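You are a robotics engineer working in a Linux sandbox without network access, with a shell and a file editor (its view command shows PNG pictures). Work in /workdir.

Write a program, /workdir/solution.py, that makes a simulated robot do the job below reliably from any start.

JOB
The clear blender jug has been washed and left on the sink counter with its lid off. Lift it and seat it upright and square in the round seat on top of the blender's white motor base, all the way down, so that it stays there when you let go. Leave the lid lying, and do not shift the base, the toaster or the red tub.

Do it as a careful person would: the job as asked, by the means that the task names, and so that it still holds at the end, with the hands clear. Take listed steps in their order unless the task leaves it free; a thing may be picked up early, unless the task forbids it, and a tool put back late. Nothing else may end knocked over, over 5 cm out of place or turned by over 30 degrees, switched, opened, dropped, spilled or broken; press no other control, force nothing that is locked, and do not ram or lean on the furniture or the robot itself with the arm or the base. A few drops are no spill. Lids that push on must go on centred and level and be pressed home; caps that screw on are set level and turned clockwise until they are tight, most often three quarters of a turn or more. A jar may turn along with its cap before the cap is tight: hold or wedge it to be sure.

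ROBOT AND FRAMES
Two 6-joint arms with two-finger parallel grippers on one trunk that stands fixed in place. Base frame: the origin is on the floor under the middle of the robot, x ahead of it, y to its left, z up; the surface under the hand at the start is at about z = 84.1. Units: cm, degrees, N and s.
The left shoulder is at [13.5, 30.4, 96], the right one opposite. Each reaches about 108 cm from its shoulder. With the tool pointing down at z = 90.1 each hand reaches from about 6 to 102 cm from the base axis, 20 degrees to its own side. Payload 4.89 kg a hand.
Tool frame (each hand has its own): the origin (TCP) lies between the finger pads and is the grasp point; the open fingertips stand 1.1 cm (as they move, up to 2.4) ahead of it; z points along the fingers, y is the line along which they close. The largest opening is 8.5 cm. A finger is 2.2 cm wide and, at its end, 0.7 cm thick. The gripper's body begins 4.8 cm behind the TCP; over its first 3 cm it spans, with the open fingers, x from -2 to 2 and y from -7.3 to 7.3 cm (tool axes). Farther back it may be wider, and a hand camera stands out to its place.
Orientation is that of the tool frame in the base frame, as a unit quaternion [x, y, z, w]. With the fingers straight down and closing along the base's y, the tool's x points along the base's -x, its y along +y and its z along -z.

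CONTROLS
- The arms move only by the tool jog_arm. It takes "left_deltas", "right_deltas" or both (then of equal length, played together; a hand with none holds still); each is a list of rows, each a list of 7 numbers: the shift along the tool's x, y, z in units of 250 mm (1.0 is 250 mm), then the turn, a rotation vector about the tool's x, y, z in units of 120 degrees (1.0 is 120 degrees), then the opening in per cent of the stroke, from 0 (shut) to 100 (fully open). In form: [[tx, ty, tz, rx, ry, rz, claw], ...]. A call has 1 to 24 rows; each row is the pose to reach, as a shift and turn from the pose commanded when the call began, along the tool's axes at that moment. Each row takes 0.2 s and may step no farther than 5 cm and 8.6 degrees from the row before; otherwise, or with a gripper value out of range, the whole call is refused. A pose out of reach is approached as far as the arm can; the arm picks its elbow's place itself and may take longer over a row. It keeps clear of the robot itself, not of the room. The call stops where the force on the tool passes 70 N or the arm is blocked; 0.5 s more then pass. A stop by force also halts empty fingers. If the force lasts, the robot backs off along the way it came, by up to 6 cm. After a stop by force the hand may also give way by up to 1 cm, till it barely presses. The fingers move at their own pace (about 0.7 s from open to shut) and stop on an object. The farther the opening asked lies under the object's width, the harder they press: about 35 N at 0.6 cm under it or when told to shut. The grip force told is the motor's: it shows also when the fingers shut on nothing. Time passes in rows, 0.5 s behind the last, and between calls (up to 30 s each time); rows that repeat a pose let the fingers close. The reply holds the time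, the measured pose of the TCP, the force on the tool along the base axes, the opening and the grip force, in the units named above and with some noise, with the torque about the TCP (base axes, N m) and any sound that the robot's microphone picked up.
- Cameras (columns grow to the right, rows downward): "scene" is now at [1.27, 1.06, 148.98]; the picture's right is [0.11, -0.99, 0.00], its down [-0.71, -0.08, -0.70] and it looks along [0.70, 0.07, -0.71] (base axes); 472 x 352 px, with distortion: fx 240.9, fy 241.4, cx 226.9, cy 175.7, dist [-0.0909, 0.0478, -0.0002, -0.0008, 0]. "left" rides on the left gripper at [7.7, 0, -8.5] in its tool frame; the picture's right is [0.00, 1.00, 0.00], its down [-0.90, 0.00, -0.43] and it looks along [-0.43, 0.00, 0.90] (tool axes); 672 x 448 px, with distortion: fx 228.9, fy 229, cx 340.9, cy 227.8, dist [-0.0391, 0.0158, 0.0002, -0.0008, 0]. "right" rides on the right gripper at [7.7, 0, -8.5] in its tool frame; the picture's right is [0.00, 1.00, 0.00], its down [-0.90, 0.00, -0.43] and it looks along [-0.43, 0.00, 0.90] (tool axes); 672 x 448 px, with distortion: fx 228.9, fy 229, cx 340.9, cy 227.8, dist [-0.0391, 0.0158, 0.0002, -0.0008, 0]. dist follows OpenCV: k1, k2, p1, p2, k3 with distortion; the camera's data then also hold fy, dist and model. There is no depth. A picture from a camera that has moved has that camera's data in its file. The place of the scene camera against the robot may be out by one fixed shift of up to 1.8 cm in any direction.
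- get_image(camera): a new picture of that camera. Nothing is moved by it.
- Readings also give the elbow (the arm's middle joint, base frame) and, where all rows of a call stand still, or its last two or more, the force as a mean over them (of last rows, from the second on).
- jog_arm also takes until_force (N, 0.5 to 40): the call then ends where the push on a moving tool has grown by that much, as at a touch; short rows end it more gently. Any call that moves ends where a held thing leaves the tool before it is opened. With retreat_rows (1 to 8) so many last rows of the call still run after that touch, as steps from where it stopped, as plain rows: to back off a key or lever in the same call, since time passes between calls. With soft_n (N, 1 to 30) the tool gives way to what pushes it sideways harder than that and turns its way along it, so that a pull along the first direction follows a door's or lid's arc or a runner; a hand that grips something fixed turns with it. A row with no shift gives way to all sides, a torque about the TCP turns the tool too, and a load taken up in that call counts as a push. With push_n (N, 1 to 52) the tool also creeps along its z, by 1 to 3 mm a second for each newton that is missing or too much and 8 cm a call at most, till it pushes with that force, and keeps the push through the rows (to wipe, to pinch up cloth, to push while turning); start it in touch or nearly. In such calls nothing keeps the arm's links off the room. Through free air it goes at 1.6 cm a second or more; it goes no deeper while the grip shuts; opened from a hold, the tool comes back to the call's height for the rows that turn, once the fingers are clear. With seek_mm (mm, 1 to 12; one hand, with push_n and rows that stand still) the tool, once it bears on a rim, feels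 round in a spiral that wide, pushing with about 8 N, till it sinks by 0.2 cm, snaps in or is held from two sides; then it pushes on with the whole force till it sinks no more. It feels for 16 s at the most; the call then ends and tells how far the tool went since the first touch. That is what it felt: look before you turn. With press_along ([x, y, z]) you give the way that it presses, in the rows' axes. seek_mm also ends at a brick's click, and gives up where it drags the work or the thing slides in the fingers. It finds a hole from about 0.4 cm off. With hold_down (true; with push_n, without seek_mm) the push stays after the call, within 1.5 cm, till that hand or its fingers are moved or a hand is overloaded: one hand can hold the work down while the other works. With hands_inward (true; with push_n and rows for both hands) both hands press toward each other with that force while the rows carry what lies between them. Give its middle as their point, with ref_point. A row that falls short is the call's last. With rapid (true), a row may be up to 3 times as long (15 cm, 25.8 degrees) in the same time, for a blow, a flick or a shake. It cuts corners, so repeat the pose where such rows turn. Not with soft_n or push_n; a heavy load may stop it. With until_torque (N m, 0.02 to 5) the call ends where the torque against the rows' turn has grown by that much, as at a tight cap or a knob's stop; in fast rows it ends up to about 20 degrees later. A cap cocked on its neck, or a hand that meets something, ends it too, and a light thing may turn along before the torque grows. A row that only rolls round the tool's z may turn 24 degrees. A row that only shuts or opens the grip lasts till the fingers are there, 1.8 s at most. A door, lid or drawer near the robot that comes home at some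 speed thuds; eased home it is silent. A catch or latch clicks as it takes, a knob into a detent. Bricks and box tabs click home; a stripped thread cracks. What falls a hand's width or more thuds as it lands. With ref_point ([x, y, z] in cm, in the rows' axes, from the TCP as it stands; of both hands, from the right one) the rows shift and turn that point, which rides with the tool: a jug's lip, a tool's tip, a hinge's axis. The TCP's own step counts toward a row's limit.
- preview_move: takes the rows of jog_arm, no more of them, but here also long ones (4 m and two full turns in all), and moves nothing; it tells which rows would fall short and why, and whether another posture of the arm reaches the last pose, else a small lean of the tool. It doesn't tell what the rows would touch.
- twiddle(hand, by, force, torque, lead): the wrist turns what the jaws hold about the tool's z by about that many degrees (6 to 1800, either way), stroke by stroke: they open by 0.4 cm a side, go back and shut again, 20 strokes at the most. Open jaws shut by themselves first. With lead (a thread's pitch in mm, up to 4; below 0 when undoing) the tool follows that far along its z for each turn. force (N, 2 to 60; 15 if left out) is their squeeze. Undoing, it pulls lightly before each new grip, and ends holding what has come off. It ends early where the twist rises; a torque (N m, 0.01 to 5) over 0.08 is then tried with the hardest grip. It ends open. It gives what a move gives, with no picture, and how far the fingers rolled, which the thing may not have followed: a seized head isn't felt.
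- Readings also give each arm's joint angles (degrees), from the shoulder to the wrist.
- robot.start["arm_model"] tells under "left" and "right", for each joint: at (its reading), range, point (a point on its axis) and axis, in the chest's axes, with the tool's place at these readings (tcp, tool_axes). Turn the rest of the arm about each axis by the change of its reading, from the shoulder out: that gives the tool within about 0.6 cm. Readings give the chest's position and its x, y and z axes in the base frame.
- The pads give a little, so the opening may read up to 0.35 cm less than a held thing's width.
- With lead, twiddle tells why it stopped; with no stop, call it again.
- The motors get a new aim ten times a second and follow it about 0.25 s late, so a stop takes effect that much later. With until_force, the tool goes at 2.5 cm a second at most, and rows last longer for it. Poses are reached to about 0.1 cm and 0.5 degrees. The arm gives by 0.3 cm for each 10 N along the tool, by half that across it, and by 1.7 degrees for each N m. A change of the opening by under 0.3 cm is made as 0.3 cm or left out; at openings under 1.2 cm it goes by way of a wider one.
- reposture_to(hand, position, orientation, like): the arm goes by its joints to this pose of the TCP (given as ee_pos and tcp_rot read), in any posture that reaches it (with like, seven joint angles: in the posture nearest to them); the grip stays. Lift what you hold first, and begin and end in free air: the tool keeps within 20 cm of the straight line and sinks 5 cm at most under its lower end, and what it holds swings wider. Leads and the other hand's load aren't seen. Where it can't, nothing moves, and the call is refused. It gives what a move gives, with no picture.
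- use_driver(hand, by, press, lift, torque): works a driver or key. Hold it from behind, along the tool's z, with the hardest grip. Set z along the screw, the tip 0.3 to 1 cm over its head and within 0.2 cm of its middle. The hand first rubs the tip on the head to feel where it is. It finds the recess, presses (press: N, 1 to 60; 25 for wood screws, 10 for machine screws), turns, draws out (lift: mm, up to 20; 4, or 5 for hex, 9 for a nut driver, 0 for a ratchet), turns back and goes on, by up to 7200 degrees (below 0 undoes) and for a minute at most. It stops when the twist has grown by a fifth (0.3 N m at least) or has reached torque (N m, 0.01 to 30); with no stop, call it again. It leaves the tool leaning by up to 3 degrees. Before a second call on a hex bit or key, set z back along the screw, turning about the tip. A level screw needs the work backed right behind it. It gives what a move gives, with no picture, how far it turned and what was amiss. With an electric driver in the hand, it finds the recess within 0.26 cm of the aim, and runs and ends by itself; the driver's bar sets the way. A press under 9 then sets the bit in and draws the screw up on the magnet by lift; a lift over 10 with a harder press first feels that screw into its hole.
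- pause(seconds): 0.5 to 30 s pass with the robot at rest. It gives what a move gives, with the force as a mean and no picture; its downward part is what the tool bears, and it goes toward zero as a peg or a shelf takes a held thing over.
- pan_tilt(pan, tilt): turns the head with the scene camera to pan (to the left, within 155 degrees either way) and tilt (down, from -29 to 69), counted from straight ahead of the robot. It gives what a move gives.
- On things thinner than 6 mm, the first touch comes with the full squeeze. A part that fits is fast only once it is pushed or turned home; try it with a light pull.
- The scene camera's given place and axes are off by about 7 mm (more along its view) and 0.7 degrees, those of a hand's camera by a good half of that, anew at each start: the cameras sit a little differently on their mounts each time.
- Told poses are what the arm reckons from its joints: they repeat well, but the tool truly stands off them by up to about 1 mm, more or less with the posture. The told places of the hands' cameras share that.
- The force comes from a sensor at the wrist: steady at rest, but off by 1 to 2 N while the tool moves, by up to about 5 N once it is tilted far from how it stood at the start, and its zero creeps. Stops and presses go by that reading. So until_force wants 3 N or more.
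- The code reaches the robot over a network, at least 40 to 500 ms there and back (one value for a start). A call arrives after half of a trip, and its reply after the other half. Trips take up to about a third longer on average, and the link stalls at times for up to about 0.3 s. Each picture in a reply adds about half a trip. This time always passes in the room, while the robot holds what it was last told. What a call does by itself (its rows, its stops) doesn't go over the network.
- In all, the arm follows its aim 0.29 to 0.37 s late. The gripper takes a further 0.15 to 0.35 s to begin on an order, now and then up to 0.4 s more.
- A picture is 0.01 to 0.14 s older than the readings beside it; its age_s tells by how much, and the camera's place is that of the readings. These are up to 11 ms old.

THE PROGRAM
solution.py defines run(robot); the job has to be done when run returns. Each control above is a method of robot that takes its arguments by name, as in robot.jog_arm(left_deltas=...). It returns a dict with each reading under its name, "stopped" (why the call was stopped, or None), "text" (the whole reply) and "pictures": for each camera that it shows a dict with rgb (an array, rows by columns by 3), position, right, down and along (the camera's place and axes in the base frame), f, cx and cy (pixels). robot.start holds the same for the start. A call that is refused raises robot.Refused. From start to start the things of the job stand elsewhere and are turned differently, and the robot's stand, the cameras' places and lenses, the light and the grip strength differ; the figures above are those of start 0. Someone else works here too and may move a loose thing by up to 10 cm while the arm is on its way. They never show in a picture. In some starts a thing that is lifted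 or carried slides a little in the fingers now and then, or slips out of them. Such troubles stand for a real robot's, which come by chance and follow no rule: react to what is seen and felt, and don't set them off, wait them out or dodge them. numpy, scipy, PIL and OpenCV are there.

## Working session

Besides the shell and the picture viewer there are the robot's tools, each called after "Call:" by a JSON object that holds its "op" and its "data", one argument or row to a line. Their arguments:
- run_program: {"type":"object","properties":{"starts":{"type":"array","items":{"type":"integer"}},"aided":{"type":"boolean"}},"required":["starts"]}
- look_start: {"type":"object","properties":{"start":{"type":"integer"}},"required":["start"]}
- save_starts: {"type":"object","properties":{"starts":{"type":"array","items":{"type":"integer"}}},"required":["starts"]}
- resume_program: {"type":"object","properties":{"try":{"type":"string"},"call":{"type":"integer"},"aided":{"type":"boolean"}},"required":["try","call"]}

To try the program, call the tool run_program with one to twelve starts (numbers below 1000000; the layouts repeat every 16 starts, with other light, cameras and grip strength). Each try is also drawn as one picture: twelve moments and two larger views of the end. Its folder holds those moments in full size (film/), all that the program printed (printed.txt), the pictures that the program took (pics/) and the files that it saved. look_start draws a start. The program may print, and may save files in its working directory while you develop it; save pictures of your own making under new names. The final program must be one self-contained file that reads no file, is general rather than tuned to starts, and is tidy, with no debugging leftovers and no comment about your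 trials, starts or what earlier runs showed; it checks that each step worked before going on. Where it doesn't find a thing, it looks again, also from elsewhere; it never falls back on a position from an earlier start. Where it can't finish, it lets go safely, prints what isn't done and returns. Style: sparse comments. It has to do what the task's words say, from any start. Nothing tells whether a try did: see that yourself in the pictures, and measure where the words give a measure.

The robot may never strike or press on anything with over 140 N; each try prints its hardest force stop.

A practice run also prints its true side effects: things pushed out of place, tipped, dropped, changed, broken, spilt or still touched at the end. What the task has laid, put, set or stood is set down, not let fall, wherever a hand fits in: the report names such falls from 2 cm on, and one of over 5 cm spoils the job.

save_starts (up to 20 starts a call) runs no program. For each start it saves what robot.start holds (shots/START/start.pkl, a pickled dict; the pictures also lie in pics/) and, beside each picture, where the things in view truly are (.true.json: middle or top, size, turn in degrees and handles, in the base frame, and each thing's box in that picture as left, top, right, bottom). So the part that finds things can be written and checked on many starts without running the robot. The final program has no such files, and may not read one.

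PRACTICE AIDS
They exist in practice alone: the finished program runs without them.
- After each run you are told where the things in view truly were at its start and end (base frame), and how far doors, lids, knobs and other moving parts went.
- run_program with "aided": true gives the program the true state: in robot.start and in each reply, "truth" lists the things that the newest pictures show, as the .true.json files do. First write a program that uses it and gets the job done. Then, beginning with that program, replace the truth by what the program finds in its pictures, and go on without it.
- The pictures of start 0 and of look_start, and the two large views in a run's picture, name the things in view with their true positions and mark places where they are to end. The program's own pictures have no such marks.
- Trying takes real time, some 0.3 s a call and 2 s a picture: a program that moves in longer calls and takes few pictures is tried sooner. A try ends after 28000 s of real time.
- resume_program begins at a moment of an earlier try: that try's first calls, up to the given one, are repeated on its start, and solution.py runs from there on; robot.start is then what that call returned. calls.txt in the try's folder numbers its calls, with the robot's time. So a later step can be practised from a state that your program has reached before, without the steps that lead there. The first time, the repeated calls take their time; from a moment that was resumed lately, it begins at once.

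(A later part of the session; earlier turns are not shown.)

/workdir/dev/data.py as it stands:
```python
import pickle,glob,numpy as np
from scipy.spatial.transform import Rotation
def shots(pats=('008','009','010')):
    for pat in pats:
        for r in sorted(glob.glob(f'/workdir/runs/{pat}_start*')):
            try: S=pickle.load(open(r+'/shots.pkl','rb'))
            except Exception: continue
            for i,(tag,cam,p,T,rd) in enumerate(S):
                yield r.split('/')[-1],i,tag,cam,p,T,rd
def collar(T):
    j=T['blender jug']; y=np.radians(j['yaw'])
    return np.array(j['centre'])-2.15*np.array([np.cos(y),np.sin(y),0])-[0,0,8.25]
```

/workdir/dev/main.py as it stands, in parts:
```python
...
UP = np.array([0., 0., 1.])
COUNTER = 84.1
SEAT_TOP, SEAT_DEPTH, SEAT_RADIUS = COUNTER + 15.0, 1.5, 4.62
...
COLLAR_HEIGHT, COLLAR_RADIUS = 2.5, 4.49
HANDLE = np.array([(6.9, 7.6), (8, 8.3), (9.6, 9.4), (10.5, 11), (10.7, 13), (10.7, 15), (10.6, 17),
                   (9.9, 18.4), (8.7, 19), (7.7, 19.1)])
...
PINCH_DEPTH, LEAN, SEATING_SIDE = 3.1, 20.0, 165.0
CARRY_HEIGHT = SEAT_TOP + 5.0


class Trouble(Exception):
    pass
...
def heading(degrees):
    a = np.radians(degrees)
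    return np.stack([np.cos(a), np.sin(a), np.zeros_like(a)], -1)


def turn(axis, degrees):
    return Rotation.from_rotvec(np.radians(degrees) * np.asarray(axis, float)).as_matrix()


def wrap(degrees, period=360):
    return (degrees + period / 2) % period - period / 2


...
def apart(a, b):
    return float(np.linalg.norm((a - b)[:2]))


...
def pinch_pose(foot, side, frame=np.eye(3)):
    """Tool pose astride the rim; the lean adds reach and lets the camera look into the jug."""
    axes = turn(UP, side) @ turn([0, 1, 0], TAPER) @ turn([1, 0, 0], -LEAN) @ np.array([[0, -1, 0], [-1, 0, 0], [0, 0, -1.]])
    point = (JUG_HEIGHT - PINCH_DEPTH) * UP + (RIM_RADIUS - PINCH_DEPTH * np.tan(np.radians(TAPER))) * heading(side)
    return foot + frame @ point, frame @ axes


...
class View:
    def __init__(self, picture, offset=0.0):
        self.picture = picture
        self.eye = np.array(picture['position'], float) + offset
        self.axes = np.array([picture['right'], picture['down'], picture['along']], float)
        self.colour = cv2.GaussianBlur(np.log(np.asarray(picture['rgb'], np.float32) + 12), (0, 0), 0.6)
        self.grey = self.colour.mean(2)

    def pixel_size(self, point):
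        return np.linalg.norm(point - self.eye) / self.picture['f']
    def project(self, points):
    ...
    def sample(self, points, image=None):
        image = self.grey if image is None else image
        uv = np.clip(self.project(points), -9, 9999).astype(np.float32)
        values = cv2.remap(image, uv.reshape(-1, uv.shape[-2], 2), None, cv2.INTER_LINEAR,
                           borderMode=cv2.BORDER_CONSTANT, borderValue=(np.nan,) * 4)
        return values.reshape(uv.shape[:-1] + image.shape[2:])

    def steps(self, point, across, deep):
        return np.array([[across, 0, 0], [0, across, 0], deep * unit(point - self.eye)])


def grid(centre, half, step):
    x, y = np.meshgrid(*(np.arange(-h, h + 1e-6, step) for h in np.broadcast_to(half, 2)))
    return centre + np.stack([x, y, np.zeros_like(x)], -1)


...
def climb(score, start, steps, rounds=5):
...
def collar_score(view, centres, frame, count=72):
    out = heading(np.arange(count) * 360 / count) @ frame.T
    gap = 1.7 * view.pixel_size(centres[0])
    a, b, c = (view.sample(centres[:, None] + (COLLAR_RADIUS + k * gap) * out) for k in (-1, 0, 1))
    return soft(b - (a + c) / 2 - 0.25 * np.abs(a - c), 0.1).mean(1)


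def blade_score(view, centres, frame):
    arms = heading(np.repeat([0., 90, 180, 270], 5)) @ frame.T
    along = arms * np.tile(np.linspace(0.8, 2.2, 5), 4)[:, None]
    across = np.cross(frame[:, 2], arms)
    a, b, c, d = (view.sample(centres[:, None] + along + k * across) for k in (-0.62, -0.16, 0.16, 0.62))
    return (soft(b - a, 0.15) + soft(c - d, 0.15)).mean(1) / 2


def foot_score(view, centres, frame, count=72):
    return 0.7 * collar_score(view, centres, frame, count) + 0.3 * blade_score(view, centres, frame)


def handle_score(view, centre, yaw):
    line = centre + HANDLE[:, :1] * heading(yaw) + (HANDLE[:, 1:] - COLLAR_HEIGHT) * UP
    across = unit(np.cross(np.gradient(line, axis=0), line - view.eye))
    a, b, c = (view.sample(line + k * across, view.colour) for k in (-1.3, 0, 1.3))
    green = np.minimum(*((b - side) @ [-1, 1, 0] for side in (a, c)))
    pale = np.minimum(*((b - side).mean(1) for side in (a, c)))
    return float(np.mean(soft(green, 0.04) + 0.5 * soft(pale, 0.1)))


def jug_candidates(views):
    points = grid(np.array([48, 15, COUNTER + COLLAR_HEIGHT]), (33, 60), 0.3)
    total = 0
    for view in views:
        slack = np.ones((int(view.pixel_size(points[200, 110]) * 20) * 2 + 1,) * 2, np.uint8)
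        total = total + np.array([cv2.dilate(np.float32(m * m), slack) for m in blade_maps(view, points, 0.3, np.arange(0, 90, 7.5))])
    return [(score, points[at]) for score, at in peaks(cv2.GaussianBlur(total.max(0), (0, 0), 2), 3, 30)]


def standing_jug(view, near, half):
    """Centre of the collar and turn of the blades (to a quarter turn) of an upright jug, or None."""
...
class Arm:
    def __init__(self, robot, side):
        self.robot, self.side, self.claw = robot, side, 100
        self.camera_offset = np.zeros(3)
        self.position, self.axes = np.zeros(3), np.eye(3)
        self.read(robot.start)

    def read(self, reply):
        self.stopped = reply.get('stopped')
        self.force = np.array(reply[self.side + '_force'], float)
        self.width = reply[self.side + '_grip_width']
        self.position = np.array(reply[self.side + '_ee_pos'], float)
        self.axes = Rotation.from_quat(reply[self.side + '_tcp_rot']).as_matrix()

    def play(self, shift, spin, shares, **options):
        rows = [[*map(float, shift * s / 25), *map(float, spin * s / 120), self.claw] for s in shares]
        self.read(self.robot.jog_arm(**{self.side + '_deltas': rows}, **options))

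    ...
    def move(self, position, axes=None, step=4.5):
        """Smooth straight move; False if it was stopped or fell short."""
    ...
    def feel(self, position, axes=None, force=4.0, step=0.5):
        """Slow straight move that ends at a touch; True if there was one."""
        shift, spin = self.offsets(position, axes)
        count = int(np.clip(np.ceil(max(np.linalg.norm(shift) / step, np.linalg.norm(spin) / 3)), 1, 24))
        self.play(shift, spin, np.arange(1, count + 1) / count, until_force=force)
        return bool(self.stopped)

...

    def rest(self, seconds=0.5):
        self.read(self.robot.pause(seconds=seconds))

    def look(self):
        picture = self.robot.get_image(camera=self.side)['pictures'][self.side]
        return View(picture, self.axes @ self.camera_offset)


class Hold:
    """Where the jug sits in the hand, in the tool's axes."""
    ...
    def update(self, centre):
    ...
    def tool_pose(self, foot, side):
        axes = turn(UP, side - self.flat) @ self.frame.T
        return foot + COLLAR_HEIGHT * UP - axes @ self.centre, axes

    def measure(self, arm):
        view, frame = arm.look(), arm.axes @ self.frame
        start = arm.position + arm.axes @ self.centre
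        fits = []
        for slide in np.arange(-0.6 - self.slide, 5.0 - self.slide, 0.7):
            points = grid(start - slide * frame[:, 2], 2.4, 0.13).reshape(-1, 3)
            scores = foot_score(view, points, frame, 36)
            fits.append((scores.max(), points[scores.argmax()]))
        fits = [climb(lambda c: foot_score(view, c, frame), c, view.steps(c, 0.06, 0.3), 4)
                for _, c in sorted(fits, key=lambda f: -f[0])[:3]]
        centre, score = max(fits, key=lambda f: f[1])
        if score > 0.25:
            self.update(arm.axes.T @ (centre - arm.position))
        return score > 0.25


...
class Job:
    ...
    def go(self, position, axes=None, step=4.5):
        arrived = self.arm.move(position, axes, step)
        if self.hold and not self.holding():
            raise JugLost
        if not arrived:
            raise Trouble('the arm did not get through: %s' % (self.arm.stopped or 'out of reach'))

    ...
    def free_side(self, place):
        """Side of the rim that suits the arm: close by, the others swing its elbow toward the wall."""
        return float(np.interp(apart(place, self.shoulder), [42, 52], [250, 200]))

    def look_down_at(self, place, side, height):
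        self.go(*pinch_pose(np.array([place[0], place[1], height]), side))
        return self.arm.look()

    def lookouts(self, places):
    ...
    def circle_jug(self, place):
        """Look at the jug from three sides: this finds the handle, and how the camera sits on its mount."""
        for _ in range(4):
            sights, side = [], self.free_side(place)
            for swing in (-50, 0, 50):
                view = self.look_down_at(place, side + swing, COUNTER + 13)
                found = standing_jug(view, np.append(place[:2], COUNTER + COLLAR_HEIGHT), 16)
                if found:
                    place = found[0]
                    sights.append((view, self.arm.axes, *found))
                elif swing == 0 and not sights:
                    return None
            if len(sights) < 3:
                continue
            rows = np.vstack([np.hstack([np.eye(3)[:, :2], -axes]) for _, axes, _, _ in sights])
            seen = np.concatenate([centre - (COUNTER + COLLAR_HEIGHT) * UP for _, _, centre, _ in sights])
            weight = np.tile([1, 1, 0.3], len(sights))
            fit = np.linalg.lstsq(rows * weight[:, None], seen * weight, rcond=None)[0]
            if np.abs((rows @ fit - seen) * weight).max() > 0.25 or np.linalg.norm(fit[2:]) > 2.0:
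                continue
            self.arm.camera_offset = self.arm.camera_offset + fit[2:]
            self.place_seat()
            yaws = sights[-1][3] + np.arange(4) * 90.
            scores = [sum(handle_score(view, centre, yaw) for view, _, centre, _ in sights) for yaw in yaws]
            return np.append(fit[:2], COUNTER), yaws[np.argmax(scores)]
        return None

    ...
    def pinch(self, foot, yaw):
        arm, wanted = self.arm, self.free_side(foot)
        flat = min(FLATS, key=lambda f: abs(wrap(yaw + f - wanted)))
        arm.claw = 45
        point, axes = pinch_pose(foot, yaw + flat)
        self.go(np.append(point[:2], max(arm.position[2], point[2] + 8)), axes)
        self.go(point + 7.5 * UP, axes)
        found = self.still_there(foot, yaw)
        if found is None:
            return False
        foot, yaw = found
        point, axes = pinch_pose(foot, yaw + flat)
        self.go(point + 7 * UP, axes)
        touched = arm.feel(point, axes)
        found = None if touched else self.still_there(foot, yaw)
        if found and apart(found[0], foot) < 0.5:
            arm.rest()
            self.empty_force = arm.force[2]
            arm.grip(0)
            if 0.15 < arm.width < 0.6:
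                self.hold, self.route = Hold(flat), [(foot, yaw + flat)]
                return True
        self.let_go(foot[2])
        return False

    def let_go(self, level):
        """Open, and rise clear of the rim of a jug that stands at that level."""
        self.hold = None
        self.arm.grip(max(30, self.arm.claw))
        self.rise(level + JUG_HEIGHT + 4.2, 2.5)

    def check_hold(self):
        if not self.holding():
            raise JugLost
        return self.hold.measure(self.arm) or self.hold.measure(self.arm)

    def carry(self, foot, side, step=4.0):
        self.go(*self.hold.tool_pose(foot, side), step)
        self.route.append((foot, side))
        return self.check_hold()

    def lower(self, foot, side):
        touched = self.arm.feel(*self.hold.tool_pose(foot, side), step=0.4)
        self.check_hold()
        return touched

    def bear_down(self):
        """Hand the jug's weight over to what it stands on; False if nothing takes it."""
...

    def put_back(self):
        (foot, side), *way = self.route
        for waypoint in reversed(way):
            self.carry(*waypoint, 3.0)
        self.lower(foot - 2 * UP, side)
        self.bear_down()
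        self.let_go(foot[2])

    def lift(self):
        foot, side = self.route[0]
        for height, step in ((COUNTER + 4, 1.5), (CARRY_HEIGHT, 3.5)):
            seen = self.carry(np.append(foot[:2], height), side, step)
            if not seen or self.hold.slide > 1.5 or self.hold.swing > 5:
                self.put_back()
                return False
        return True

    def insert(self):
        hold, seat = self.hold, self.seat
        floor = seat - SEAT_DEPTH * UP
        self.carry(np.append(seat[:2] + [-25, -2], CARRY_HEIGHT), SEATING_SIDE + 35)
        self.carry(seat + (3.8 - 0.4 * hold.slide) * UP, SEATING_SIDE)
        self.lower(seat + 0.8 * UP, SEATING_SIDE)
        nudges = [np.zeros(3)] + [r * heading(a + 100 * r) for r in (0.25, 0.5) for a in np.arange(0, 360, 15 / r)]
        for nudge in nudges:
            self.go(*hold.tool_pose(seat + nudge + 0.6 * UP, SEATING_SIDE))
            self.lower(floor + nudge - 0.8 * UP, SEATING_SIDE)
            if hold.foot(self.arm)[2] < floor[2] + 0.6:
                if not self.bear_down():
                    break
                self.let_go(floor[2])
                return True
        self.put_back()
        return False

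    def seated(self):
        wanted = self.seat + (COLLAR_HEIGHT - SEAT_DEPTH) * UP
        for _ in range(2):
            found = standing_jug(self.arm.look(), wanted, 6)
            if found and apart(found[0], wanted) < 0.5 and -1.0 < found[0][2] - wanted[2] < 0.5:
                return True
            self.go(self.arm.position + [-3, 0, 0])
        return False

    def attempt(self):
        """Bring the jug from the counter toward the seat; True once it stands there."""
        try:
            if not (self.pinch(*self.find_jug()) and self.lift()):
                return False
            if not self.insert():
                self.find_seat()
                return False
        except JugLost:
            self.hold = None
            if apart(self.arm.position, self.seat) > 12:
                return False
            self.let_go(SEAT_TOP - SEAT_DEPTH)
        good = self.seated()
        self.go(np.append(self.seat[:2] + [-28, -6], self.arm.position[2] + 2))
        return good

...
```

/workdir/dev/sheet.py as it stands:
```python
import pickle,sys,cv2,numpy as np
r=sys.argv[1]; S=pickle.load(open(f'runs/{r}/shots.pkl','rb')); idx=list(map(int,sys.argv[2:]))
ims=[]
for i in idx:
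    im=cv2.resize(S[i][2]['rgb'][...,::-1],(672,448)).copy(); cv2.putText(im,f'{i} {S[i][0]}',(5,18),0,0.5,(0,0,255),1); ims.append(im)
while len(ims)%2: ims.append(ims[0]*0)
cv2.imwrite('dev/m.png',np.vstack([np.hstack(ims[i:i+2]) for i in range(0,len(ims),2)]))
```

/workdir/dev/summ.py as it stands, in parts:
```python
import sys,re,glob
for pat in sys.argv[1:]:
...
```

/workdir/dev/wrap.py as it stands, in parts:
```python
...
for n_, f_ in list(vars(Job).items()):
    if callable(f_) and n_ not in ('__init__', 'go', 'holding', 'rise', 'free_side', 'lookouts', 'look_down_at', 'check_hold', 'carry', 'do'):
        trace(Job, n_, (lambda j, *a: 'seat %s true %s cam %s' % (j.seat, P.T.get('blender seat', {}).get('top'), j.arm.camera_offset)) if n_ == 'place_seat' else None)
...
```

```bash
cd /workdir; cat > dev/t11.py <<'E'
import sys; sys.path.insert(0,'dev')
from main import *
from data import *
from multiprocessing import Pool
np.set_printoptions(precision=2,suppress=True,linewidth=200)
D=[(r,i,p,T) for r,i,tag,cam,p,T,rd in shots() if tag.endswith('measure') and not (r=='009_start10' and i==12)]
W=[(1/3,1/3,1/3),(0,0,1),(-.3,0,1.3),(-.6,0,1.6),(0,.4,.6)]
def one(d):
    r,i,p,T=d; out=[]
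    v=View(p); c=collar(T); F=turn(UP,T['blender jug']['yaw'])
    for w in W:
        v.grey=np.float32(v.colour@np.array(w))
        pts=grid(c,1.3,0.13).reshape(-1,3); s=foot_score(v,pts,F); c1,s1=climb(lambda c:foot_score(v,c,F),pts[s.argmax()],v.steps(c,.06,.3),4)
        best=-1
        for dz in (0,-1.5,-3,-4.5):
            pts=grid(c1+dz*UP,2.4,0.13).reshape(-1,3); s=foot_score(v,pts,F,36)
            far=np.linalg.norm(v.project(pts)-v.project(c1),axis=1)>4
            q=pts[far][s[far].argmax()]; best=max(best,foot_score(v,q[None],F)[0])
        out.append((s1,best,s1-best,c1[2]-c[2]))
    return out
R=np.array(Pool(4).map(one,D))
for k,w in enumerate(W): print(np.array(w),'true',np.percentile(R[:,k,0],[0,5,50]),'false',np.percentile(R[:,k,1],[50,95,100]),'margin',np.percentile(R[:,k,2],[0,2,5,50]),'dz',R[:,k,3].mean().round(2),R[:,k,3].std().round(2))
E
nproc; python dev/t11.py
```

```text
2
[0.33 0.33 0.33] true [0.21 0.23 0.54] false [0.09 0.14 0.18] margin [0.12 0.15 0.17 0.45] dz 0.08 0.5
[0 0 1] true [0.26 0.29 0.56] false [0.09 0.14 0.18] margin [0.17 0.19 0.2  0.47] dz 0.08 0.5
[-0.3  0.   1.3] true [0.29 0.31 0.56] false [0.1  0.14 0.18] margin [0.19 0.21 0.22 0.48] dz 0.08 0.49
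[-0.6  0.   1.6] true [0.31 0.33 0.57] false [0.1  0.15 0.18] margin [0.2  0.22 0.24 0.48] dz 0.08 0.49
[0.  0.4 0.6] true [0.23 0.25 0.55] false [0.09 0.14 0.18] margin [0.14 0.16 0.17 0.46] dz 0.08 0.5
```

```bash
cd /workdir; cp dev/main.py dev/main_v2.py; python - <<'E'
s=open('dev/main.py').read()
def rep(a,b):
    global s
    assert s.count(a)==1,(a,s.count(a))
    s=s.replace(a,b)
rep('''CARRY_HEIGHT = SEAT_TOP + 5.0
''','''CARRY_HEIGHT = SEAT_TOP + 5.0
# The low way to the base, counted from the seat: past the toaster's front, then over the flat cord.
PAST_TOASTER, BEFORE_BASE, LOW = (-37, -19), (-31, -4), COUNTER + 3.0
''')
rep('''        self.grey = self.colour.mean(2)
''','''        self.grey = self.colour.mean(2)
        self.pale = self.colour @ np.float32([-0.3, 0, 1.3])
''')
rep("view.sample(centres[:, None] + (COLLAR_RADIUS + k * gap) * out)","view.sample(centres[:, None] + (COLLAR_RADIUS + k * gap) * out, view.pale)")
rep("view.sample(centres[:, None] + along + k * across)","view.sample(centres[:, None] + along + k * across, view.pale)")
a=s.index('def handle_score'); b=s.index('def jug_candidates')
s=s[:a]+'''def handle_scores(view, centre, yaws):
    """How much of a narrow greenish bar shows where the handle would be at each of the turns."""
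    green = cv2.GaussianBlur(view.colour @ np.float32([-0.75, 1, -0.25]), (0, 0), 1.5)
    bar = cv2.morphologyEx(green, cv2.MORPH_TOPHAT, cv2.getStructuringElement(cv2.MORPH_ELLIPSE, (31, 31)))
    lit = cv2.erode(np.clip((view.grey - np.median(view.grey) + 0.5) / 0.3, 0, 1), np.ones((5, 5)))
    line = centre + HANDLE[:, :1] * heading(yaws)[:, None] + (HANDLE[:, 1:] - COLLAR_HEIGHT) * UP
    return np.nan_to_num(view.sample(line, np.minimum(bar / 0.08, 1) * lit)).mean(1)


'''+s[b:]
rep('''        if score > 0.25:
            self.update(arm.axes.T @ (centre - arm.position))
        return score > 0.25
''','''        if score < 0.21:
            return False
        self.update(arm.axes.T @ (centre - arm.position))
        return True
''')
rep('''            scores = [sum(handle_score(view, centre, yaw) for view, _, centre, _ in sights) for yaw in yaws]
            return np.append(fit[:2], COUNTER), yaws[np.argmax(scores)]
''','''            scores = sum(handle_scores(view, centre, yaws) for view, _, centre, _ in sights)
            if scores.max() > 1.5 * np.sort(scores)[-2]:
                return np.append(fit[:2], COUNTER), yaws[scores.argmax()]
''')
rep('''        for _ in range(4):
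            sights, side = [], self.free_side(place)
''','''        for shift in (0, 20, -15, 10):
            sights, side = [], self.free_side(place) + shift
''')
rep('''        self.go(*pinch_pose(np.array([place[0], place[1], height]), side))
        return self.arm.look()
''','''        self.arm.move(*pinch_pose(np.array([place[0], place[1], height]), side))
        if self.arm.stopped:
            raise Trouble('the arm was stopped: %s' % self.arm.stopped)
        return self.arm.look()
''')
a=s.index('    def put_back(self):'); b=s.index('    def seated(self):')
s=s[:a]+'''    def put_back(self):
        """Stand the jug on the counter: where it is if it has sunk that far, else at the last clear place."""
        side = self.route[-1][1]
        if self.hold.foot(self.arm)[2] > COUNTER + 1.2:
            for foot, side in reversed(self.route[:]):
                self.carry(foot, side, 3.0)
        self.lower(np.append(self.hold.foot(self.arm)[:2], COUNTER - 2), side)
        self.bear_down()
        self.let_go(COUNTER)

    def firm(self, seen):
        return seen and self.hold.slide < 1.8 and self.hold.swing < 5

    def bring_to_base(self):
        """Keep the jug low, where a slip does no harm, until it is in front of the base; False if it was put down."""
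        foot, side = self.route.pop()
        start, corner, end = (np.append(xy, LOW) for xy in (foot[:2], self.seat[:2] + PAST_TOASTER, self.seat[:2] + BEFORE_BASE))
        clear = np.linspace(start, corner, int(apart(start, corner) / 8) + 2)[1:]
        seen, blocked = self.carry(start, side, 1.5), False
        for k, place in enumerate([*clear, (corner + end) / 2, end]):
            if blocked or not self.firm(seen):
                break
            blocked = self.arm.feel(*self.hold.tool_pose(place, side))
            seen = self.check_hold()
            if not blocked:
                self.route = self.route * (k >= len(clear)) + [(place, side)]
        if not self.firm(seen):
            self.put_back()
            return False
        if blocked:
            self.carry(*self.route[-1], 1.5)
            self.carry(np.append(self.route[-1][0][:2], CARRY_HEIGHT), side)
        self.carry(np.append(end[:2], CARRY_HEIGHT), side if apart(self.route[-1][0], end) < 1 else SEATING_SIDE + 35)
        return True

    def insert(self):
        hold, seat = self.hold, self.seat
        floor = seat - SEAT_DEPTH * UP
        self.carry(np.append(seat[:2] + [-20, -2], CARRY_HEIGHT), SEATING_SIDE + 30)
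        self.carry(seat + (3.8 - 0.4 * hold.slide) * UP, SEATING_SIDE)
        self.lower(seat + 0.8 * UP, SEATING_SIDE)
        nudges = [np.zeros(3)] + [r * heading(a + 100 * r) for r in (0.25, 0.5) for a in np.arange(0, 360, 15 / r)]
        for nudge in nudges:
            self.go(*hold.tool_pose(seat + nudge + 0.6 * UP, SEATING_SIDE))
            self.lower(floor + nudge - 0.8 * UP, SEATING_SIDE)
            if hold.foot(self.arm)[2] < floor[2] + 0.6:
                if not self.bear_down():
                    break
                self.let_go(floor[2])
                return True
        self.put_back()
        return False

'''+s[b:]
rep("and self.lift()","and self.bring_to_base()")
rep("self.carry(np.append(end[:2], CARRY_HEIGHT), side if apart(self.route[-1][0], end) < 1 else SEATING_SIDE + 35)","self.carry(np.append(end[:2], CARRY_HEIGHT), side)")
open('dev/main.py','w').write(s)
E
sed -i "s/'carry', 'do')/'carry', 'do', 'firm')/" dev/wrap.py; cat dev/main.py dev/wrap.py > solution.py
cat > dev/t12.py <<'E'
import sys; sys.path.insert(0,'dev')
from main import *
from data import *
np.set_printoptions(precision=2,suppress=True,linewidth=200)
R=[]
for r,i,tag,cam,p,T,rd in shots():
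    if tag.split('/')[-1] in('circle_jug','still_there','seated') and T['blender jug']['tilt']<2:
        v=View(p); c=collar(T)
        if np.linalg.norm(v.project(c)-[370,215])>90: continue
        f=standing_jug(v,c,8)
        if not f: print(r,i,tag,'none'); continue
        F=turn(UP,f[1]); R.append((collar_score(v,f[0][None],F)[0],blade_score(v,f[0][None],F)[0],*(f[0]-c),wrap(f[1]-T['blender jug']['yaw'],90)))
print(np.percentile(R,[0,2,50,98,100],axis=0))
E
python dev/t12.py
```

```text
010_start21 9 attempt/pinch/still_there none
[[ 0.41  0.75 -0.66 -0.75 -1.64 -1.94]
 [ 0.48  0.89 -0.53 -0.59 -1.28 -1.33]
 [ 0.78  0.96  0.09 -0.01  0.18 -0.1 ]
 [ 0.92  0.98  0.61  0.45  0.9   1.43]
 [ 0.93  0.98  0.73  0.66  0.95  3.82]]
```

```bash
cd /workdir; python - <<'E'
s=open('dev/main.py').read()
def rep(a,b):
    global s
    assert s.count(a)==1,(a,s.count(a))
    s=s.replace(a,b)
a=s.index('    def play(self'); b=s.index('    def rest(self')
s=s[:a]+'''    def path(self, position, axes):
        """Shift and turn, in the tool's axes, at a share of the way; the pivot runs straight. Also length and angle."""
        turning = Rotation.from_matrix(np.eye(3) if axes is None else self.axes.T @ axes)
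        spin, pivot = turning.as_rotvec(), self.pivot
        run = self.axes.T @ (position - self.position) + turning.apply(pivot) - pivot

        def at(share):
            return share * run + pivot - Rotation.from_rotvec(share * spin).apply(pivot), share * spin
        return at, np.linalg.norm(run) + np.linalg.norm(np.cross(spin, pivot)), np.degrees(np.linalg.norm(spin))

    def play(self, steps, **options):
        rows = [[*map(float, shift / 25), *map(float, np.degrees(spin) / 120), self.claw] for shift, spin in steps]
        self.read(self.robot.jog_arm(**{self.side + '_deltas': rows}, **options))

    def move(self, position, axes=None, step=4.5):
        """Smooth move; False if it was stopped or fell short."""
        at, length, angle = self.path(position, axes)
        count = max(2, int(np.ceil(np.pi / 2 * max(length / step, angle / 8))))
        if count > 24:
            shift, spin = at(0.5)
            axes = self.axes if axes is None else axes
            halfway = self.position + self.axes @ shift, self.axes @ Rotation.from_rotvec(spin).as_matrix()
            return self.move(*halfway, step) and self.move(position, axes, step)
        self.play(map(at, (1 - np.cos(np.pi * np.arange(1, count + 1) / count)) / 2))
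        return not self.stopped and np.linalg.norm(self.position - position) < 1.0

    def feel(self, position, axes=None):
        """Slow move that ends at a touch; True if there was one."""
        at, length, angle = self.path(position, axes)
        count = int(np.clip(np.ceil(max(length / 0.45, angle / 3)), 1, 24))
        self.play(map(at, np.arange(1, count + 1) / count), until_force=4.0)
        return bool(self.stopped)

    def grip(self, claw):
        self.claw = claw
        self.play(np.zeros((3, 2, 3)))

'''+s[b:]
rep("        self.camera_offset = np.zeros(3)\n","        self.camera_offset, self.pivot = np.zeros(3), np.zeros(3)\n")
rep("self.arm.feel(*self.hold.tool_pose(foot, side), step=0.4)","self.arm.feel(*self.hold.tool_pose(foot, side))")
rep("                self.hold, self.route = Hold(flat), [(foot, yaw + flat)]\n","                self.hold, self.route = Hold(flat), [(foot, yaw + flat)]\n                arm.pivot = self.hold.centre\n")
rep('''        self.hold = None
        self.arm.grip(max(30''','''        self.hold, self.arm.pivot = None, np.zeros(3)
        self.arm.grip(max(30''')
rep('''            self.hold = None
            if apart(self.arm.position, self.seat) > 12:
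                return False
            self.let_go(SEAT_TOP - SEAT_DEPTH)
''','''            over_seat = apart(self.arm.position, self.seat) < 12
            self.let_go(SEAT_TOP - SEAT_DEPTH if over_seat else COUNTER)
            if not over_seat:
                return False
''')
rep('''        self.carry(np.append(end[:2], CARRY_HEIGHT), side)
''','''        else:
            self.carry(end, SEATING_SIDE + 35)
        self.carry(np.append(end[:2], CARRY_HEIGHT), SEATING_SIDE + 35)
''')
rep('''        self.carry(np.append(seat[:2] + [-20, -2], CARRY_HEIGHT), SEATING_SIDE + 30)
''','')
open('dev/main.py','w').write(s)
E
cat dev/main.py dev/wrap.py > solution.py; sed -n '/def put_back/,/def seated/p' dev/main.py
```

```text
    def put_back(self):
        """Stand the jug on the counter: where it is if it has sunk that far, else at the last clear place."""
        side = self.route[-1][1]
        if self.hold.foot(self.arm)[2] > COUNTER + 1.2:
            for foot, side in reversed(self.route[:]):
                self.carry(foot, side, 3.0)
        self.lower(np.append(self.hold.foot(self.arm)[:2], COUNTER - 2), side)
        self.bear_down()
        self.let_go(COUNTER)

    def firm(self, seen):
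        return seen and self.hold.slide < 1.8 and self.hold.swing < 5

    def bring_to_base(self):
        """Keep the jug low, where a slip does no harm, until it is in front of the base; False if it was put down."""
        foot, side = self.route.pop()
        start, corner, end = (np.append(xy, LOW) for xy in (foot[:2], self.seat[:2] + PAST_TOASTER, self.seat[:2] + BEFORE_BASE))
        clear = np.linspace(start, corner, int(apart(start, corner) / 8) + 2)[1:]
        seen, blocked = self.carry(start, side, 1.5), False
        for k, place in enumerate([*clear, (corner + end) / 2, end]):
            if blocked or not self.firm(seen):
                break
            blocked = self.arm.feel(*self.hold.tool_pose(place, side))
            seen = self.check_hold()
            if not blocked:
                self.route = self.route * (k >= len(clear)) + [(place, side)]
        if not self.firm(seen):
            self.put_back()
            return False
        if blocked:
            self.carry(*self.route[-1], 1.5)
            self.carry(np.append(self.route[-1][0][:2], CARRY_HEIGHT), side)
        else:
            self.carry(end, SEATING_SIDE + 35)
        self.carry(np.append(end[:2], CARRY_HEIGHT), SEATING_SIDE + 35)
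        return True

    def insert(self):
        hold, seat = self.hold, self.seat
        floor = seat - SEAT_DEPTH * UP
        self.carry(seat + (3.8 - 0.4 * hold.slide) * UP, SEATING_SIDE)
        self.lower(seat + 0.8 * UP, SEATING_SIDE)
        nudges = [np.zeros(3)] + [r * heading(a + 100 * r) for r in (0.25, 0.5) for a in np.arange(0, 360, 15 / r)]
        for nudge in nudges:
            self.go(*hold.tool_pose(seat + nudge + 0.6 * UP, SEATING_SIDE))
            self.lower(floor + nudge - 0.8 * UP, SEATING_SIDE)
            if hold.foot(self.arm)[2] < floor[2] + 0.6:
                if not self.bear_down():
                    break
                self.let_go(floor[2])
                return True
        self.put_back()
        return False

    def seated(self):
```

Call:
{"op": "run_program", "data": {
  "starts": [23,25,3,8,9,0,10,27],
  "aided": true
}}

```text
start 23: the program ran to its end; ended at 118 s after 80 calls; force stops 0; side effects: none; picture: runs/011_start23/film.png
truly, at the start (base frame, cm): blender jug middle [48.2, 26.9, 94.9], turned -16.0 degrees; blender seat top [85.9, 56.5, 97.6], turned -25.0 degrees
truly, at the end (base frame, cm): blender jug middle [85.3, 54.7, 108.4], turned -105.0 degrees; blender seat top [85.9, 56.5, 97.6], turned -25.0 degrees; toaster lever middle [70.0, 35.7, 96.0], slid to -0.0 (shut 0.0, open 6.8); toaster middle [72.6, 37.1, 92.6], turned -62.0 degrees; blender plug middle [60.4, 62.3, 86.7], turned -9.0 degrees; blender cord middle [60.0, 54.7, 84.7]; toaster cancel button middle [63.5, 35.6, 87.5], slid to -0.0 (shut 0.0, open 0.2); blender dial middle [82.1, 48.4, 89.6], turned to 0.0 degrees (shut 0.0, open 120.0); tissue pack middle [56.5, -26.0, 87.9], turned -8.0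 degrees; toaster browning dial middle [66.0, 30.2, 87.5], turned to 100.0 degrees (shut 0.0, open 250.0)
truly, parts that move: toaster lever slides from 0 (shut) to 68 (open) mm: -0 at the start, -0 to -0 on the way, -0 at the end; toaster browning dial turns from 0 (shut) to 250 (open) degrees: 100 at the start, 100 to 100 on the way, 100 at the end; blender dial turns from 0 (shut) to 120 (open) degrees: 0 at the start, 0 to 0 on the way, 0 at the end; toaster cancel button slides from 0 (shut) to 2 (open) mm: -0 at the start, -0 to -0 on the way, -0 at the end
The jug is seated on the base.

start 25: the program ran to its end; ended at 96 s after 55 calls; force stops 0; side effects: none; picture: runs/011_start25/film.png
truly, at the start (base frame, cm): blender jug middle [50.8, 27.3, 94.9], turned -157.0 degrees; blender seat top [90.9, 56.5, 97.6], turned -25.0 degrees
truly, at the end (base frame, cm): blender jug middle [90.0, 58.6, 108.4], turned 112.0 degrees; blender seat top [90.9, 56.5, 97.6], turned -25.0 degrees; toaster lever middle [75.0, 35.7, 96.0], slid to -0.0 (shut 0.0, open 6.8); toaster middle [77.6, 37.1, 92.6], turned -62.0 degrees; blender plug middle [65.4, 62.3, 86.7], turned -9.0 degrees; blender cord middle [65.0, 54.7, 84.7]; toaster cancel button middle [68.5, 35.6, 87.5], slid to -0.0 (shut 0.0, open 0.2); blender dial middle [87.1, 48.4, 89.6], turned to 0.0 degrees (shut 0.0, open 120.0); toaster browning dial middle [71.0, 30.2, 87.5], turned to 100.0 degrees (shut 0.0, open 250.0); blender middle [90.9, 56.4, 91.6], turned -25.0 degrees
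truly, parts that move: toaster lever slides from 0 (shut) to 68 (open) mm: -0 at the start, -0 to -0 on the way, -0 at the end; blender dial turns from 0 (shut) to 120 (open) degrees: 0 at the start, 0 to 0 on the way, 0 at the end; toaster browning dial turns from 0 (shut) to 250 (open) degrees: 100 at the start, 100 to 100 on the way, 100 at the end; toaster cancel button slides from 0 (shut) to 2 (open) mm: -0 at the start, -0 to -0 on the way, -0 at the end
The jug is seated on the base.

start 3: the program ran to its end; ended at 123 s after 70 calls; force stops 0; side effects: none; picture: runs/011_start3/film.png
truly, at the start (base frame, cm): blender jug middle [52.3, 20.5, 94.9], turned 48.0 degrees; blender seat top [90.9, 56.5, 97.6], turned -25.0 degrees
truly, at the end (base frame, cm): blender jug middle [91.2, 58.7, 108.4], turned 76.0 degrees; blender seat top [90.9, 56.5, 97.6], turned -25.0 degrees; toaster lever middle [75.0, 35.7, 96.0], slid to -0.0 (shut 0.0, open 6.8); toaster middle [77.6, 37.1, 92.6], turned -62.0 degrees; blender plug middle [65.4, 62.3, 86.7], turned -9.0 degrees; blender cord middle [65.0, 54.7, 84.7]; toaster cancel button middle [68.5, 35.6, 87.5], slid to -0.0 (shut 0.0, open 0.2); blender dial middle [87.1, 48.4, 89.6], turned to 0.0 degrees (shut 0.0, open 120.0); toaster browning dial middle [71.0, 30.2, 87.5], turned to 100.0 degrees (shut 0.0, open 250.0); blender middle [90.9, 56.4, 91.6], turned -25.0 degrees
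truly, parts that move: toaster lever slides from 0 (shut) to 68 (open) mm: -0 at the start, -0 to -0 on the way, -0 at the end; toaster cancel button slides from 0 (shut) to 2 (open) mm: -0 at the start, -0 to -0 on the way, -0 at the end; blender dial turns from 0 (shut) to 120 (open) degrees: 0 at the start, 0 to 0 on the way, 0 at the end; toaster browning dial turns from 0 (shut) to 250 (open) degrees: 100 at the start, 100 to 100 on the way, 100 at the end
The jug is seated on the base.

start 8: the program ran to its end; ended at 144 s after 97 calls; force stops 0; side effects: none; picture: runs/011_start8/film.png
truly, at the start (base frame, cm): blender jug middle [47.9, 32.4, 94.9], turned -152.0 degrees; blender seat top [85.9, 61.5, 97.6], turned -25.0 degrees
truly, at the end (base frame, cm): blender jug middle [85.0, 63.5, 108.4], turned 112.0 degrees; blender seat top [85.9, 61.5, 97.6], turned -25.0 degrees; toaster lever middle [70.0, 40.7, 96.0], slid to -0.0 (shut 0.0, open 6.8); toaster middle [72.6, 42.1, 92.6], turned -62.0 degrees; blender plug middle [60.4, 67.3, 86.7], turned -9.0 degrees; blender cord middle [60.0, 59.7, 84.7]; toaster cancel button middle [63.5, 40.6, 87.5], slid to -0.0 (shut 0.0, open 0.2); blender dial middle [82.1, 53.4, 89.6], turned to 0.0 degrees (shut 0.0, open 120.0); toaster browning dial middle [66.0, 35.2, 87.5], turned to 100.0 degrees (shut 0.0, open 250.0); tissue pack middle [56.5, -21.0, 87.9], turned -8.0 degrees
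truly, parts that move: toaster lever slides from 0 (shut) to 68 (open) mm: -0 at the start, -0 to -0 on the way, -0 at the end; toaster cancel button slides from 0 (shut) to 2 (open) mm: -0 at the start, -0 to -0 on the way, -0 at the end; toaster browning dial turns from 0 (shut) to 250 (open) degrees: 100 at the start, 100 to 100 on the way, 100 at the end; blender dial turns from 0 (shut) to 120 (open) degrees: 0 at the start, 0 to 0 on the way, 0 at the end
The jug is seated on the base.

start 9: the program ran to its end; ended at 116 s after 75 calls; force stops 0; side effects: none; picture: runs/011_start9/film.png
truly, at the start (base frame, cm): blender jug middle [50.8, 27.3, 94.9], turned -157.0 degrees; blender seat top [90.9, 56.5, 97.6], turned -25.0 degrees; blender plug middle [65.4, 62.3, 86.7], turned -9.0 degrees; blender cord middle [65.0, 54.7, 84.7]; toaster lever middle [75.0, 35.7, 96.0], slid to -0.0 (shut 0.0, open 6.8)
truly, at the end (base frame, cm): blender jug middle [52.3, 37.9, 94.9], turned -157.0 degrees; blender seat top [90.9, 56.5, 97.6], turned -25.0 degrees; red tub lid middle [87.4, 17.0, 100.8], turned 0.0 degrees
truly, parts that move: toaster lever slides from 0 (shut) to 68 (open) mm: -0 at the start, -0 to -0 on the way, -0 at the end; toaster browning dial turns from 0 (shut) to 250 (open) degrees: 100 at the start, 100 to 100 on the way, 100 at the end; blender dial turns from 0 (shut) to 120 (open) degrees: 0 at the start, 0 to 0 on the way, 0 at the end; toaster cancel button slides from 0 (shut) to 2 (open) mm: -0 at the start, -0 to -0 on the way, -0 at the end
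Not done: the arm did not get through: out of reach

start 0: the program ran to its end; ended at 91 s after 59 calls; force stops 0; side effects: none; picture: runs/011_start0/film.png
truly, at the start (base frame, cm): blender jug middle [36.4, 8.2, 94.9], turned -95.0 degrees; blender seat top [70.9, 46.5, 97.6], turned -25.0 degrees; red tub lid middle [67.4, 7.0, 100.8], turned 0.0 degrees; toaster lever middle [55.0, 25.7, 96.0], slid to -0.0 (shut 0.0, open 6.8); toaster browning dial middle [51.0, 20.2, 87.5], turned to 100.0 degrees (shut 0.0, open 250.0); blender plug middle [45.4, 52.3, 86.7], turned -9.0 degrees; red tub middle [67.4, 7.0, 92.4], turned 0.0 degrees; blender cord middle [45.0, 44.7, 84.7]; toaster cancel button middle [48.5, 25.6, 87.5], slid to -0.0 (shut 0.0, open 0.2); toaster middle [57.6, 27.1, 92.6], turned -62.0 degrees
truly, at the end (base frame, cm): blender jug middle [69.2, 45.5, 108.4], turned -141.0 degrees; blender seat top [70.9, 46.5, 97.6], turned -25.0 degrees; toaster lever middle [55.0, 25.7, 96.0], slid to -0.0 (shut 0.0, open 6.8); tissue pack middle [41.5, -36.0, 87.9], turned -8.0 degrees; toaster middle [57.6, 27.1, 92.6], turned -62.0 degrees; blender plug middle [45.4, 52.3, 86.7], turned -9.0 degrees; blender cord middle [45.0, 44.7, 84.7]; toaster cancel button middle [48.5, 25.6, 87.5], slid to -0.0 (shut 0.0, open 0.2); blender dial middle [67.1, 38.4, 89.6], turned to 0.0 degrees (shut 0.0, open 120.0); toaster browning dial middle [51.0, 20.2, 87.5], turned to 100.0 degrees (shut 0.0, open 250.0); blender middle [70.9, 46.4, 91.6], turned -25.0 degrees
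truly, parts that move: toaster lever slides from 0 (shut) to 68 (open) mm: -0 at the start, -0 to -0 on the way, -0 at the end; toaster browning dial turns from 0 (shut) to 250 (open) degrees: 100 at the start, 100 to 100 on the way, 100 at the end; toaster cancel button slides from 0 (shut) to 2 (open) mm: -0 at the start, -0 to -0 on the way, -0 at the end; blender dial turns from 0 (shut) to 120 (open) degrees: 0 at the start, 0 to 0 on the way, 0 at the end
The jug is seated on the base.

start 10: the program ran to its end; ended at 95 s after 57 calls; force stops 0; side effects: none; picture: runs/011_start10/film.png
truly, at the start (base frame, cm): blender jug middle [29.3, 10.7, 94.9], turned 27.0 degrees; blender seat top [70.9, 46.5, 97.6], turned -25.0 degrees; red tub lid middle [67.4, 7.0, 100.8], turned 0.0 degrees; toaster lever middle [55.0, 25.7, 96.0], slid to -0.0 (shut 0.0, open 6.8); toaster browning dial middle [51.0, 20.2, 87.5], turned to 100.0 degrees (shut 0.0, open 250.0); blender plug middle [45.4, 52.3, 86.7], turned -9.0 degrees; toaster middle [57.6, 27.1, 92.6], turned -62.0 degrees; blender cord middle [45.0, 44.7, 84.7]; red tub middle [67.4, 7.0, 92.4], turned 0.0 degrees; toaster cancel button middle [48.5, 25.6, 87.5], slid to -0.0 (shut 0.0, open 0.2); blender dial middle [67.1, 38.4, 89.6], turned to 0.0 degrees (shut 0.0, open 120.0)
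truly, at the end (base frame, cm): blender jug middle [71.5, 44.7, 108.4], turned -68.0 degrees; blender seat top [70.9, 46.5, 97.6], turned -25.0 degrees; toaster lever middle [55.0, 25.7, 96.0], slid to -0.0 (shut 0.0, open 6.8); tissue pack middle [41.5, -36.0, 87.9], turned -8.0 degrees; toaster middle [57.6, 27.1, 92.6], turned -62.0 degrees; blender plug middle [45.4, 52.3, 86.7], turned -9.0 degrees; blender cord middle [45.0, 44.7, 84.7]; toaster cancel button middle [48.5, 25.6, 87.5], slid to -0.0 (shut 0.0, open 0.2); blender dial middle [67.1, 38.4, 89.6], turned to 0.0 degrees (shut 0.0, open 120.0); toaster browning dial middle [51.0, 20.2, 87.5], turned to 100.0 degrees (shut 0.0, open 250.0)
truly, parts that move: toaster lever slides from 0 (shut) to 68 (open) mm: -0 at the start, -0 to -0 on the way, -0 at the end; toaster browning dial turns from 0 (shut) to 250 (open) degrees: 100 at the start, 100 to 100 on the way, 100 at the end; toaster cancel button slides from 0 (shut) to 2 (open) mm: -0 at the start, -0 to -0 on the way, -0 at the end; blender dial turns from 0 (shut) to 120 (open) degrees: 0 at the start, 0 to 0 on the way, 0 at the end
The jug is seated on the base.

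start 27: the program ran to its end; ended at 110 s after 57 calls; force stops 0; side effects: none; picture: runs/011_start27/film.png
truly, at the start (base frame, cm): blender jug middle [58.2, 23.8, 94.9], turned -89.0 degrees; blender seat top [90.9, 56.5, 97.6], turned -25.0 degrees; blender plug middle [65.4, 62.3, 86.7], turned -9.0 degrees; blender cord middle [65.0, 54.7, 84.7]; toaster lever middle [75.0, 35.7, 96.0], slid to -0.0 (shut 0.0, open 6.8)
truly, at the end (base frame, cm): blender jug middle [89.0, 55.3, 108.4], turned -141.0 degrees; blender seat top [90.9, 56.5, 97.6], turned -25.0 degrees; toaster lever middle [75.0, 35.7, 96.0], slid to -0.0 (shut 0.0, open 6.8); toaster middle [77.6, 37.1, 92.6], turned -62.0 degrees; blender plug middle [65.4, 62.3, 86.7], turned -9.0 degrees; blender cord middle [65.0, 54.7, 84.7]; toaster cancel button middle [68.5, 35.6, 87.5], slid to -0.0 (shut 0.0, open 0.2); blender dial middle [87.1, 48.4, 89.6], turned to 0.0 degrees (shut 0.0, open 120.0); toaster browning dial middle [71.0, 30.2, 87.5], turned to 100.0 degrees (shut 0.0, open 250.0); blender middle [90.9, 56.4, 91.6], turned -25.0 degrees
truly, parts that move: toaster lever slides from 0 (shut) to 68 (open) mm: -0 at the start, -0 to -0 on the way, -0 at the end; blender dial turns from 0 (shut) to 120 (open) degrees: 0 at the start, 0 to 0 on the way, 0 at the end; toaster browning dial turns from 0 (shut) to 250 (open) degrees: 100 at the start, 100 to 100 on the way, 100 at the end; toaster cancel button slides from 0 (shut) to 2 (open) mm: -0 at the start, -0 to -0 on the way, -0 at the end
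The jug is seated on the base.
```

```bash
cd /workdir; python dev/summ.py 011
```

```text
011_start0 C P+ -0.1/0@3 -0.0/0@3 -0.1/0@3 0.0/0@3 -0.1/0@3 -0.2/0@3 -0.2/0@3 0.2/1@19 0.8/1@18 0.8/1@16 0.8/1@14 OK | [70.87 46.85 97.65] yaw -141.0 tilt 0
011_start3 C P- C P+ -0.2/0@3 -0.1/1@3 0.8/1@2 0.7/1@3 0.7/1@3 0.8/1@3 0.5/2@3 0.5/1@20 1.2/1@18 1.1/1@16 1.1/1@14 OK | [90.68 56.61 97.65] yaw 76.0 tilt 0
011_start8 C P- C P+ 2.4/1@0 2.2/1@-0 SETDOWN C P+ 0.0/1@3 0.0/1@3 0.0/1@3 -0.1/1@3 -0.2/1@3 0.0/1@3 0.3/2@3 0.1/2@20 0.7/2@18 0.8/2@16 0.8/2@14 OK | [85.81 61.51 97.65] yaw 112.0 tilt 0
011_start9 C P+ 2.3/1@0 2.2/1@-0 SETDOWN C P+ -0.0/1@3 -0.0/1@3 -0.1/2@3 3.3/3@-0 3.0/1@0 SETDOWN find_jug raised Trouble('the arm did not get through: out of reach') attempt raised Trouble('the arm did not get through: out of reach') | [54.28 38.74 84.15] yaw -157.0 tilt 0
011_start10 C P+ -0.2/1@3 -0.1/1@3 -0.1/0@3 -0.2/1@3 -0.1/1@3 -0.1/1@3 -0.2/1@3 -0.1/1@20 -0.1/1@19 0.0/1@16 -0.1/1@14 OK | [70.69 46.69 97.65] yaw -68.0 tilt 0
011_start23 C P+ -0.1/1@3 3.0/1@0 2.8/0@0 SETDOWN C P+ -0.2/0@3 -0.1/0@3 -0.2/0@3 -0.1/0@3 -0.1/0@3 -0.1/0@20 0.0/0@19 0.1/0@16 0.1/0@14 OK | [85.86 56.78 97.65] yaw -105.0 tilt 0
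011_start25 C P+ 0.2/1@3 0.3/1@3 0.0/1@3 0.6/1@2 0.4/1@3 0.2/1@20 1.0/1@19 0.9/1@18 0.9/1@16 0.8/2@14 OK | [90.81 56.61 97.65] yaw 112.0 tilt 0
011_start27 C P+ -0.0/1@3 0.1/0@3 0.1/0@3 0.0/0@3 -0.1/0@3 0.1/0@3 0.1/0@20 0.3/1@19 0.2/0@16 0.1/1@13 OK | [90.67 56.65 97.65] yaw -141.0 tilt 0
```

```bash
cd /workdir; tail -22 runs/011_start9/log.txt | cut -c1-170; sed -n '/^pinch.*True/,$p' runs/011_start23/log.txt | head -20 | cut -c1-150
```

```text
measure [., .] -> True slide 3.00 swing 1.0 foot [54.37 38.61 84.18] cpu 0.1
lower [., [54.3  38.28 82.1 ], 256.27] -> True  cpu 0.2
  #65 pause t=101.2 [ 52.69  32.02 105.52] F [0.1 0.3 2. ] w 0.36 q [  1   9   0  91  81 100 -10]  
bear_down [.] -> True  cpu 0.0
  #66 jog_arm t=103.1 [ 52.7   32.01 105.51] F [-0.5 -0.4  1.9] w 2.6 q [  1   9   0  91  80 100 -10]  
  #67 jog_arm t=104.6 [ 52.65  32.07 109.83] F [-0.2 -0.2  1.6] w 2.6 q [  1   8   0  85  74 100 -10]  
let_go [., 84.10] -> None  cpu 0.0
put_back [.] -> None  cpu 0.2
bring_to_base [.] -> False  cpu 0.7
attempt [.] -> False  cpu 1.2
  #68 jog_arm t=106.1 [ 52.62  32.14 117.07] F [ 0.3 -0.2  1.3] w 0.0 q [  1   8   0  74  64 100 -10]  
  #69 jog_arm t=108.6 [ 46.08  11.95 125.2 ] F [0.5 0.4 1.6] w 0.0 q [ 30  14   0  57  53 107  -5]  
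  #70 picture 25 left jug [54.28 38.74 84.15] yaw -157.0 tilt 0
  #71 picture 26 scene jug [54.28 38.74 84.15] yaw -157.0 tilt 0
jug_candidates [[., .]] -> [[0.84, [76.8 37.5 86.6]], [0.50, [66.6 63.9 86.6]], [0.49, [54.  38.7 86.6]]]  cpu 0.1
  #72 jog_arm t=111.7 [ 41.97  30.03 125.16] F [ 0.6 -0.1  2.2] w 0.0 q [ 12  -7   0  80  62 112 -23]  
  #73 picture 27 left jug [54.28 38.74 84.15] yaw -157.0 tilt 0
  #74 picture 28 scene jug [54.28 38.74 84.15] yaw -157.0 tilt 0
jug_candidates [[., ., ., .]] -> [[1.23, [77.4 37.2 86.6]], [1.03, [66.6 63.6 86.6]], [0.99, [81.  53.4 86.6]]]  cpu 0.2
  #75 jog_arm t=115.8 [ 54.06   1.99 124.98] F [ 0.  -0.2  1.6] w 0.0 q [28 47  0  1 28 93  8]  
find_jug raised Trouble('the arm did not get through: out of reach')
attempt raised Trouble('the arm did not get through: out of reach')
pinch [., [46.2  27.46 84.1 ], 344.20] -> True  cpu 0.1
  #28 jog_arm t=41.8 [ 44.44  21.1  105.46] F [ 0.3 -1.2 -9.3] w 0.44 q [14  3  0 97 80 95 -1]  
  #29 picture 11 left jug [46.34 27.33 87.05] yaw -17.0 tilt 0
measure [., .] -> True slide -0.09 swing 0.7 foot [46.46 27.28 87.12] cpu 0.1
  #30 jog_arm t=44.4 [ 45.04  23.61 105.51] F [-0.7 -2.3 -0.8] w 0.81 q [11  3  0 97 80 97 -3] stopped in row 9 (left hand): the force on the tool cha
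  #31 picture 12 left jug [46.63 29.99 84.15] yaw -16.0 tilt 0
measure [., .] -> True slide 2.97 swing 0.8 foot [46.79 29.95 84.13] cpu 0.1
  #32 jog_arm t=45.7 [ 45.04  23.67 105.39] F [ 0.6 -0.4 -1.3] w 0.36 q [11  3  0 98 80 97 -3] stopped in row 2 (left hand): the force on the tool cha
  #33 picture 13 left jug [46.83 30.19 84.15] yaw -16.0 tilt 0
measure [., .] -> True slide 2.81 swing 0.4 foot [46.9  30.2  84.25] cpu 0.1
lower [., [46.79 29.95 82.1 ], 253.71] -> True  cpu 0.1
  #34 pause t=47.1 [ 45.05  23.67 105.4 ] F [ 0.6 -1.1 -1.2] w 0.36 q [11  3  0 98 80 97 -3]  
bear_down [.] -> True  cpu 0.0
  #35 jog_arm t=48.8 [ 45.05  23.69 105.49] F [ 0.3 -1.1 -1.8] w 2.6 q [11  3  0 97 80 97 -3]  
  #36 jog_arm t=50.1 [ 45.02  23.67 109.82] F [-0.4 -1.4 -2.3] w 2.6 q [11  2  0 92 74 97 -3]  
let_go [., 84.10] -> None  cpu 0.0
put_back [.] -> None  cpu 0.1
bring_to_base [.] -> False  cpu 0.4
attempt [.] -> False  cpu 1.2
  #37 jog_arm t=51.4 [ 45.02  23.7  117.12] F [ 0.1 -1.2 -2.2] w 0.0 q [11  2  0 81 63 97 -3]  
```

```bash
cd /workdir; python dev/sheet.py 011_start9 25 27 26 28
```

```text
(no output)
```

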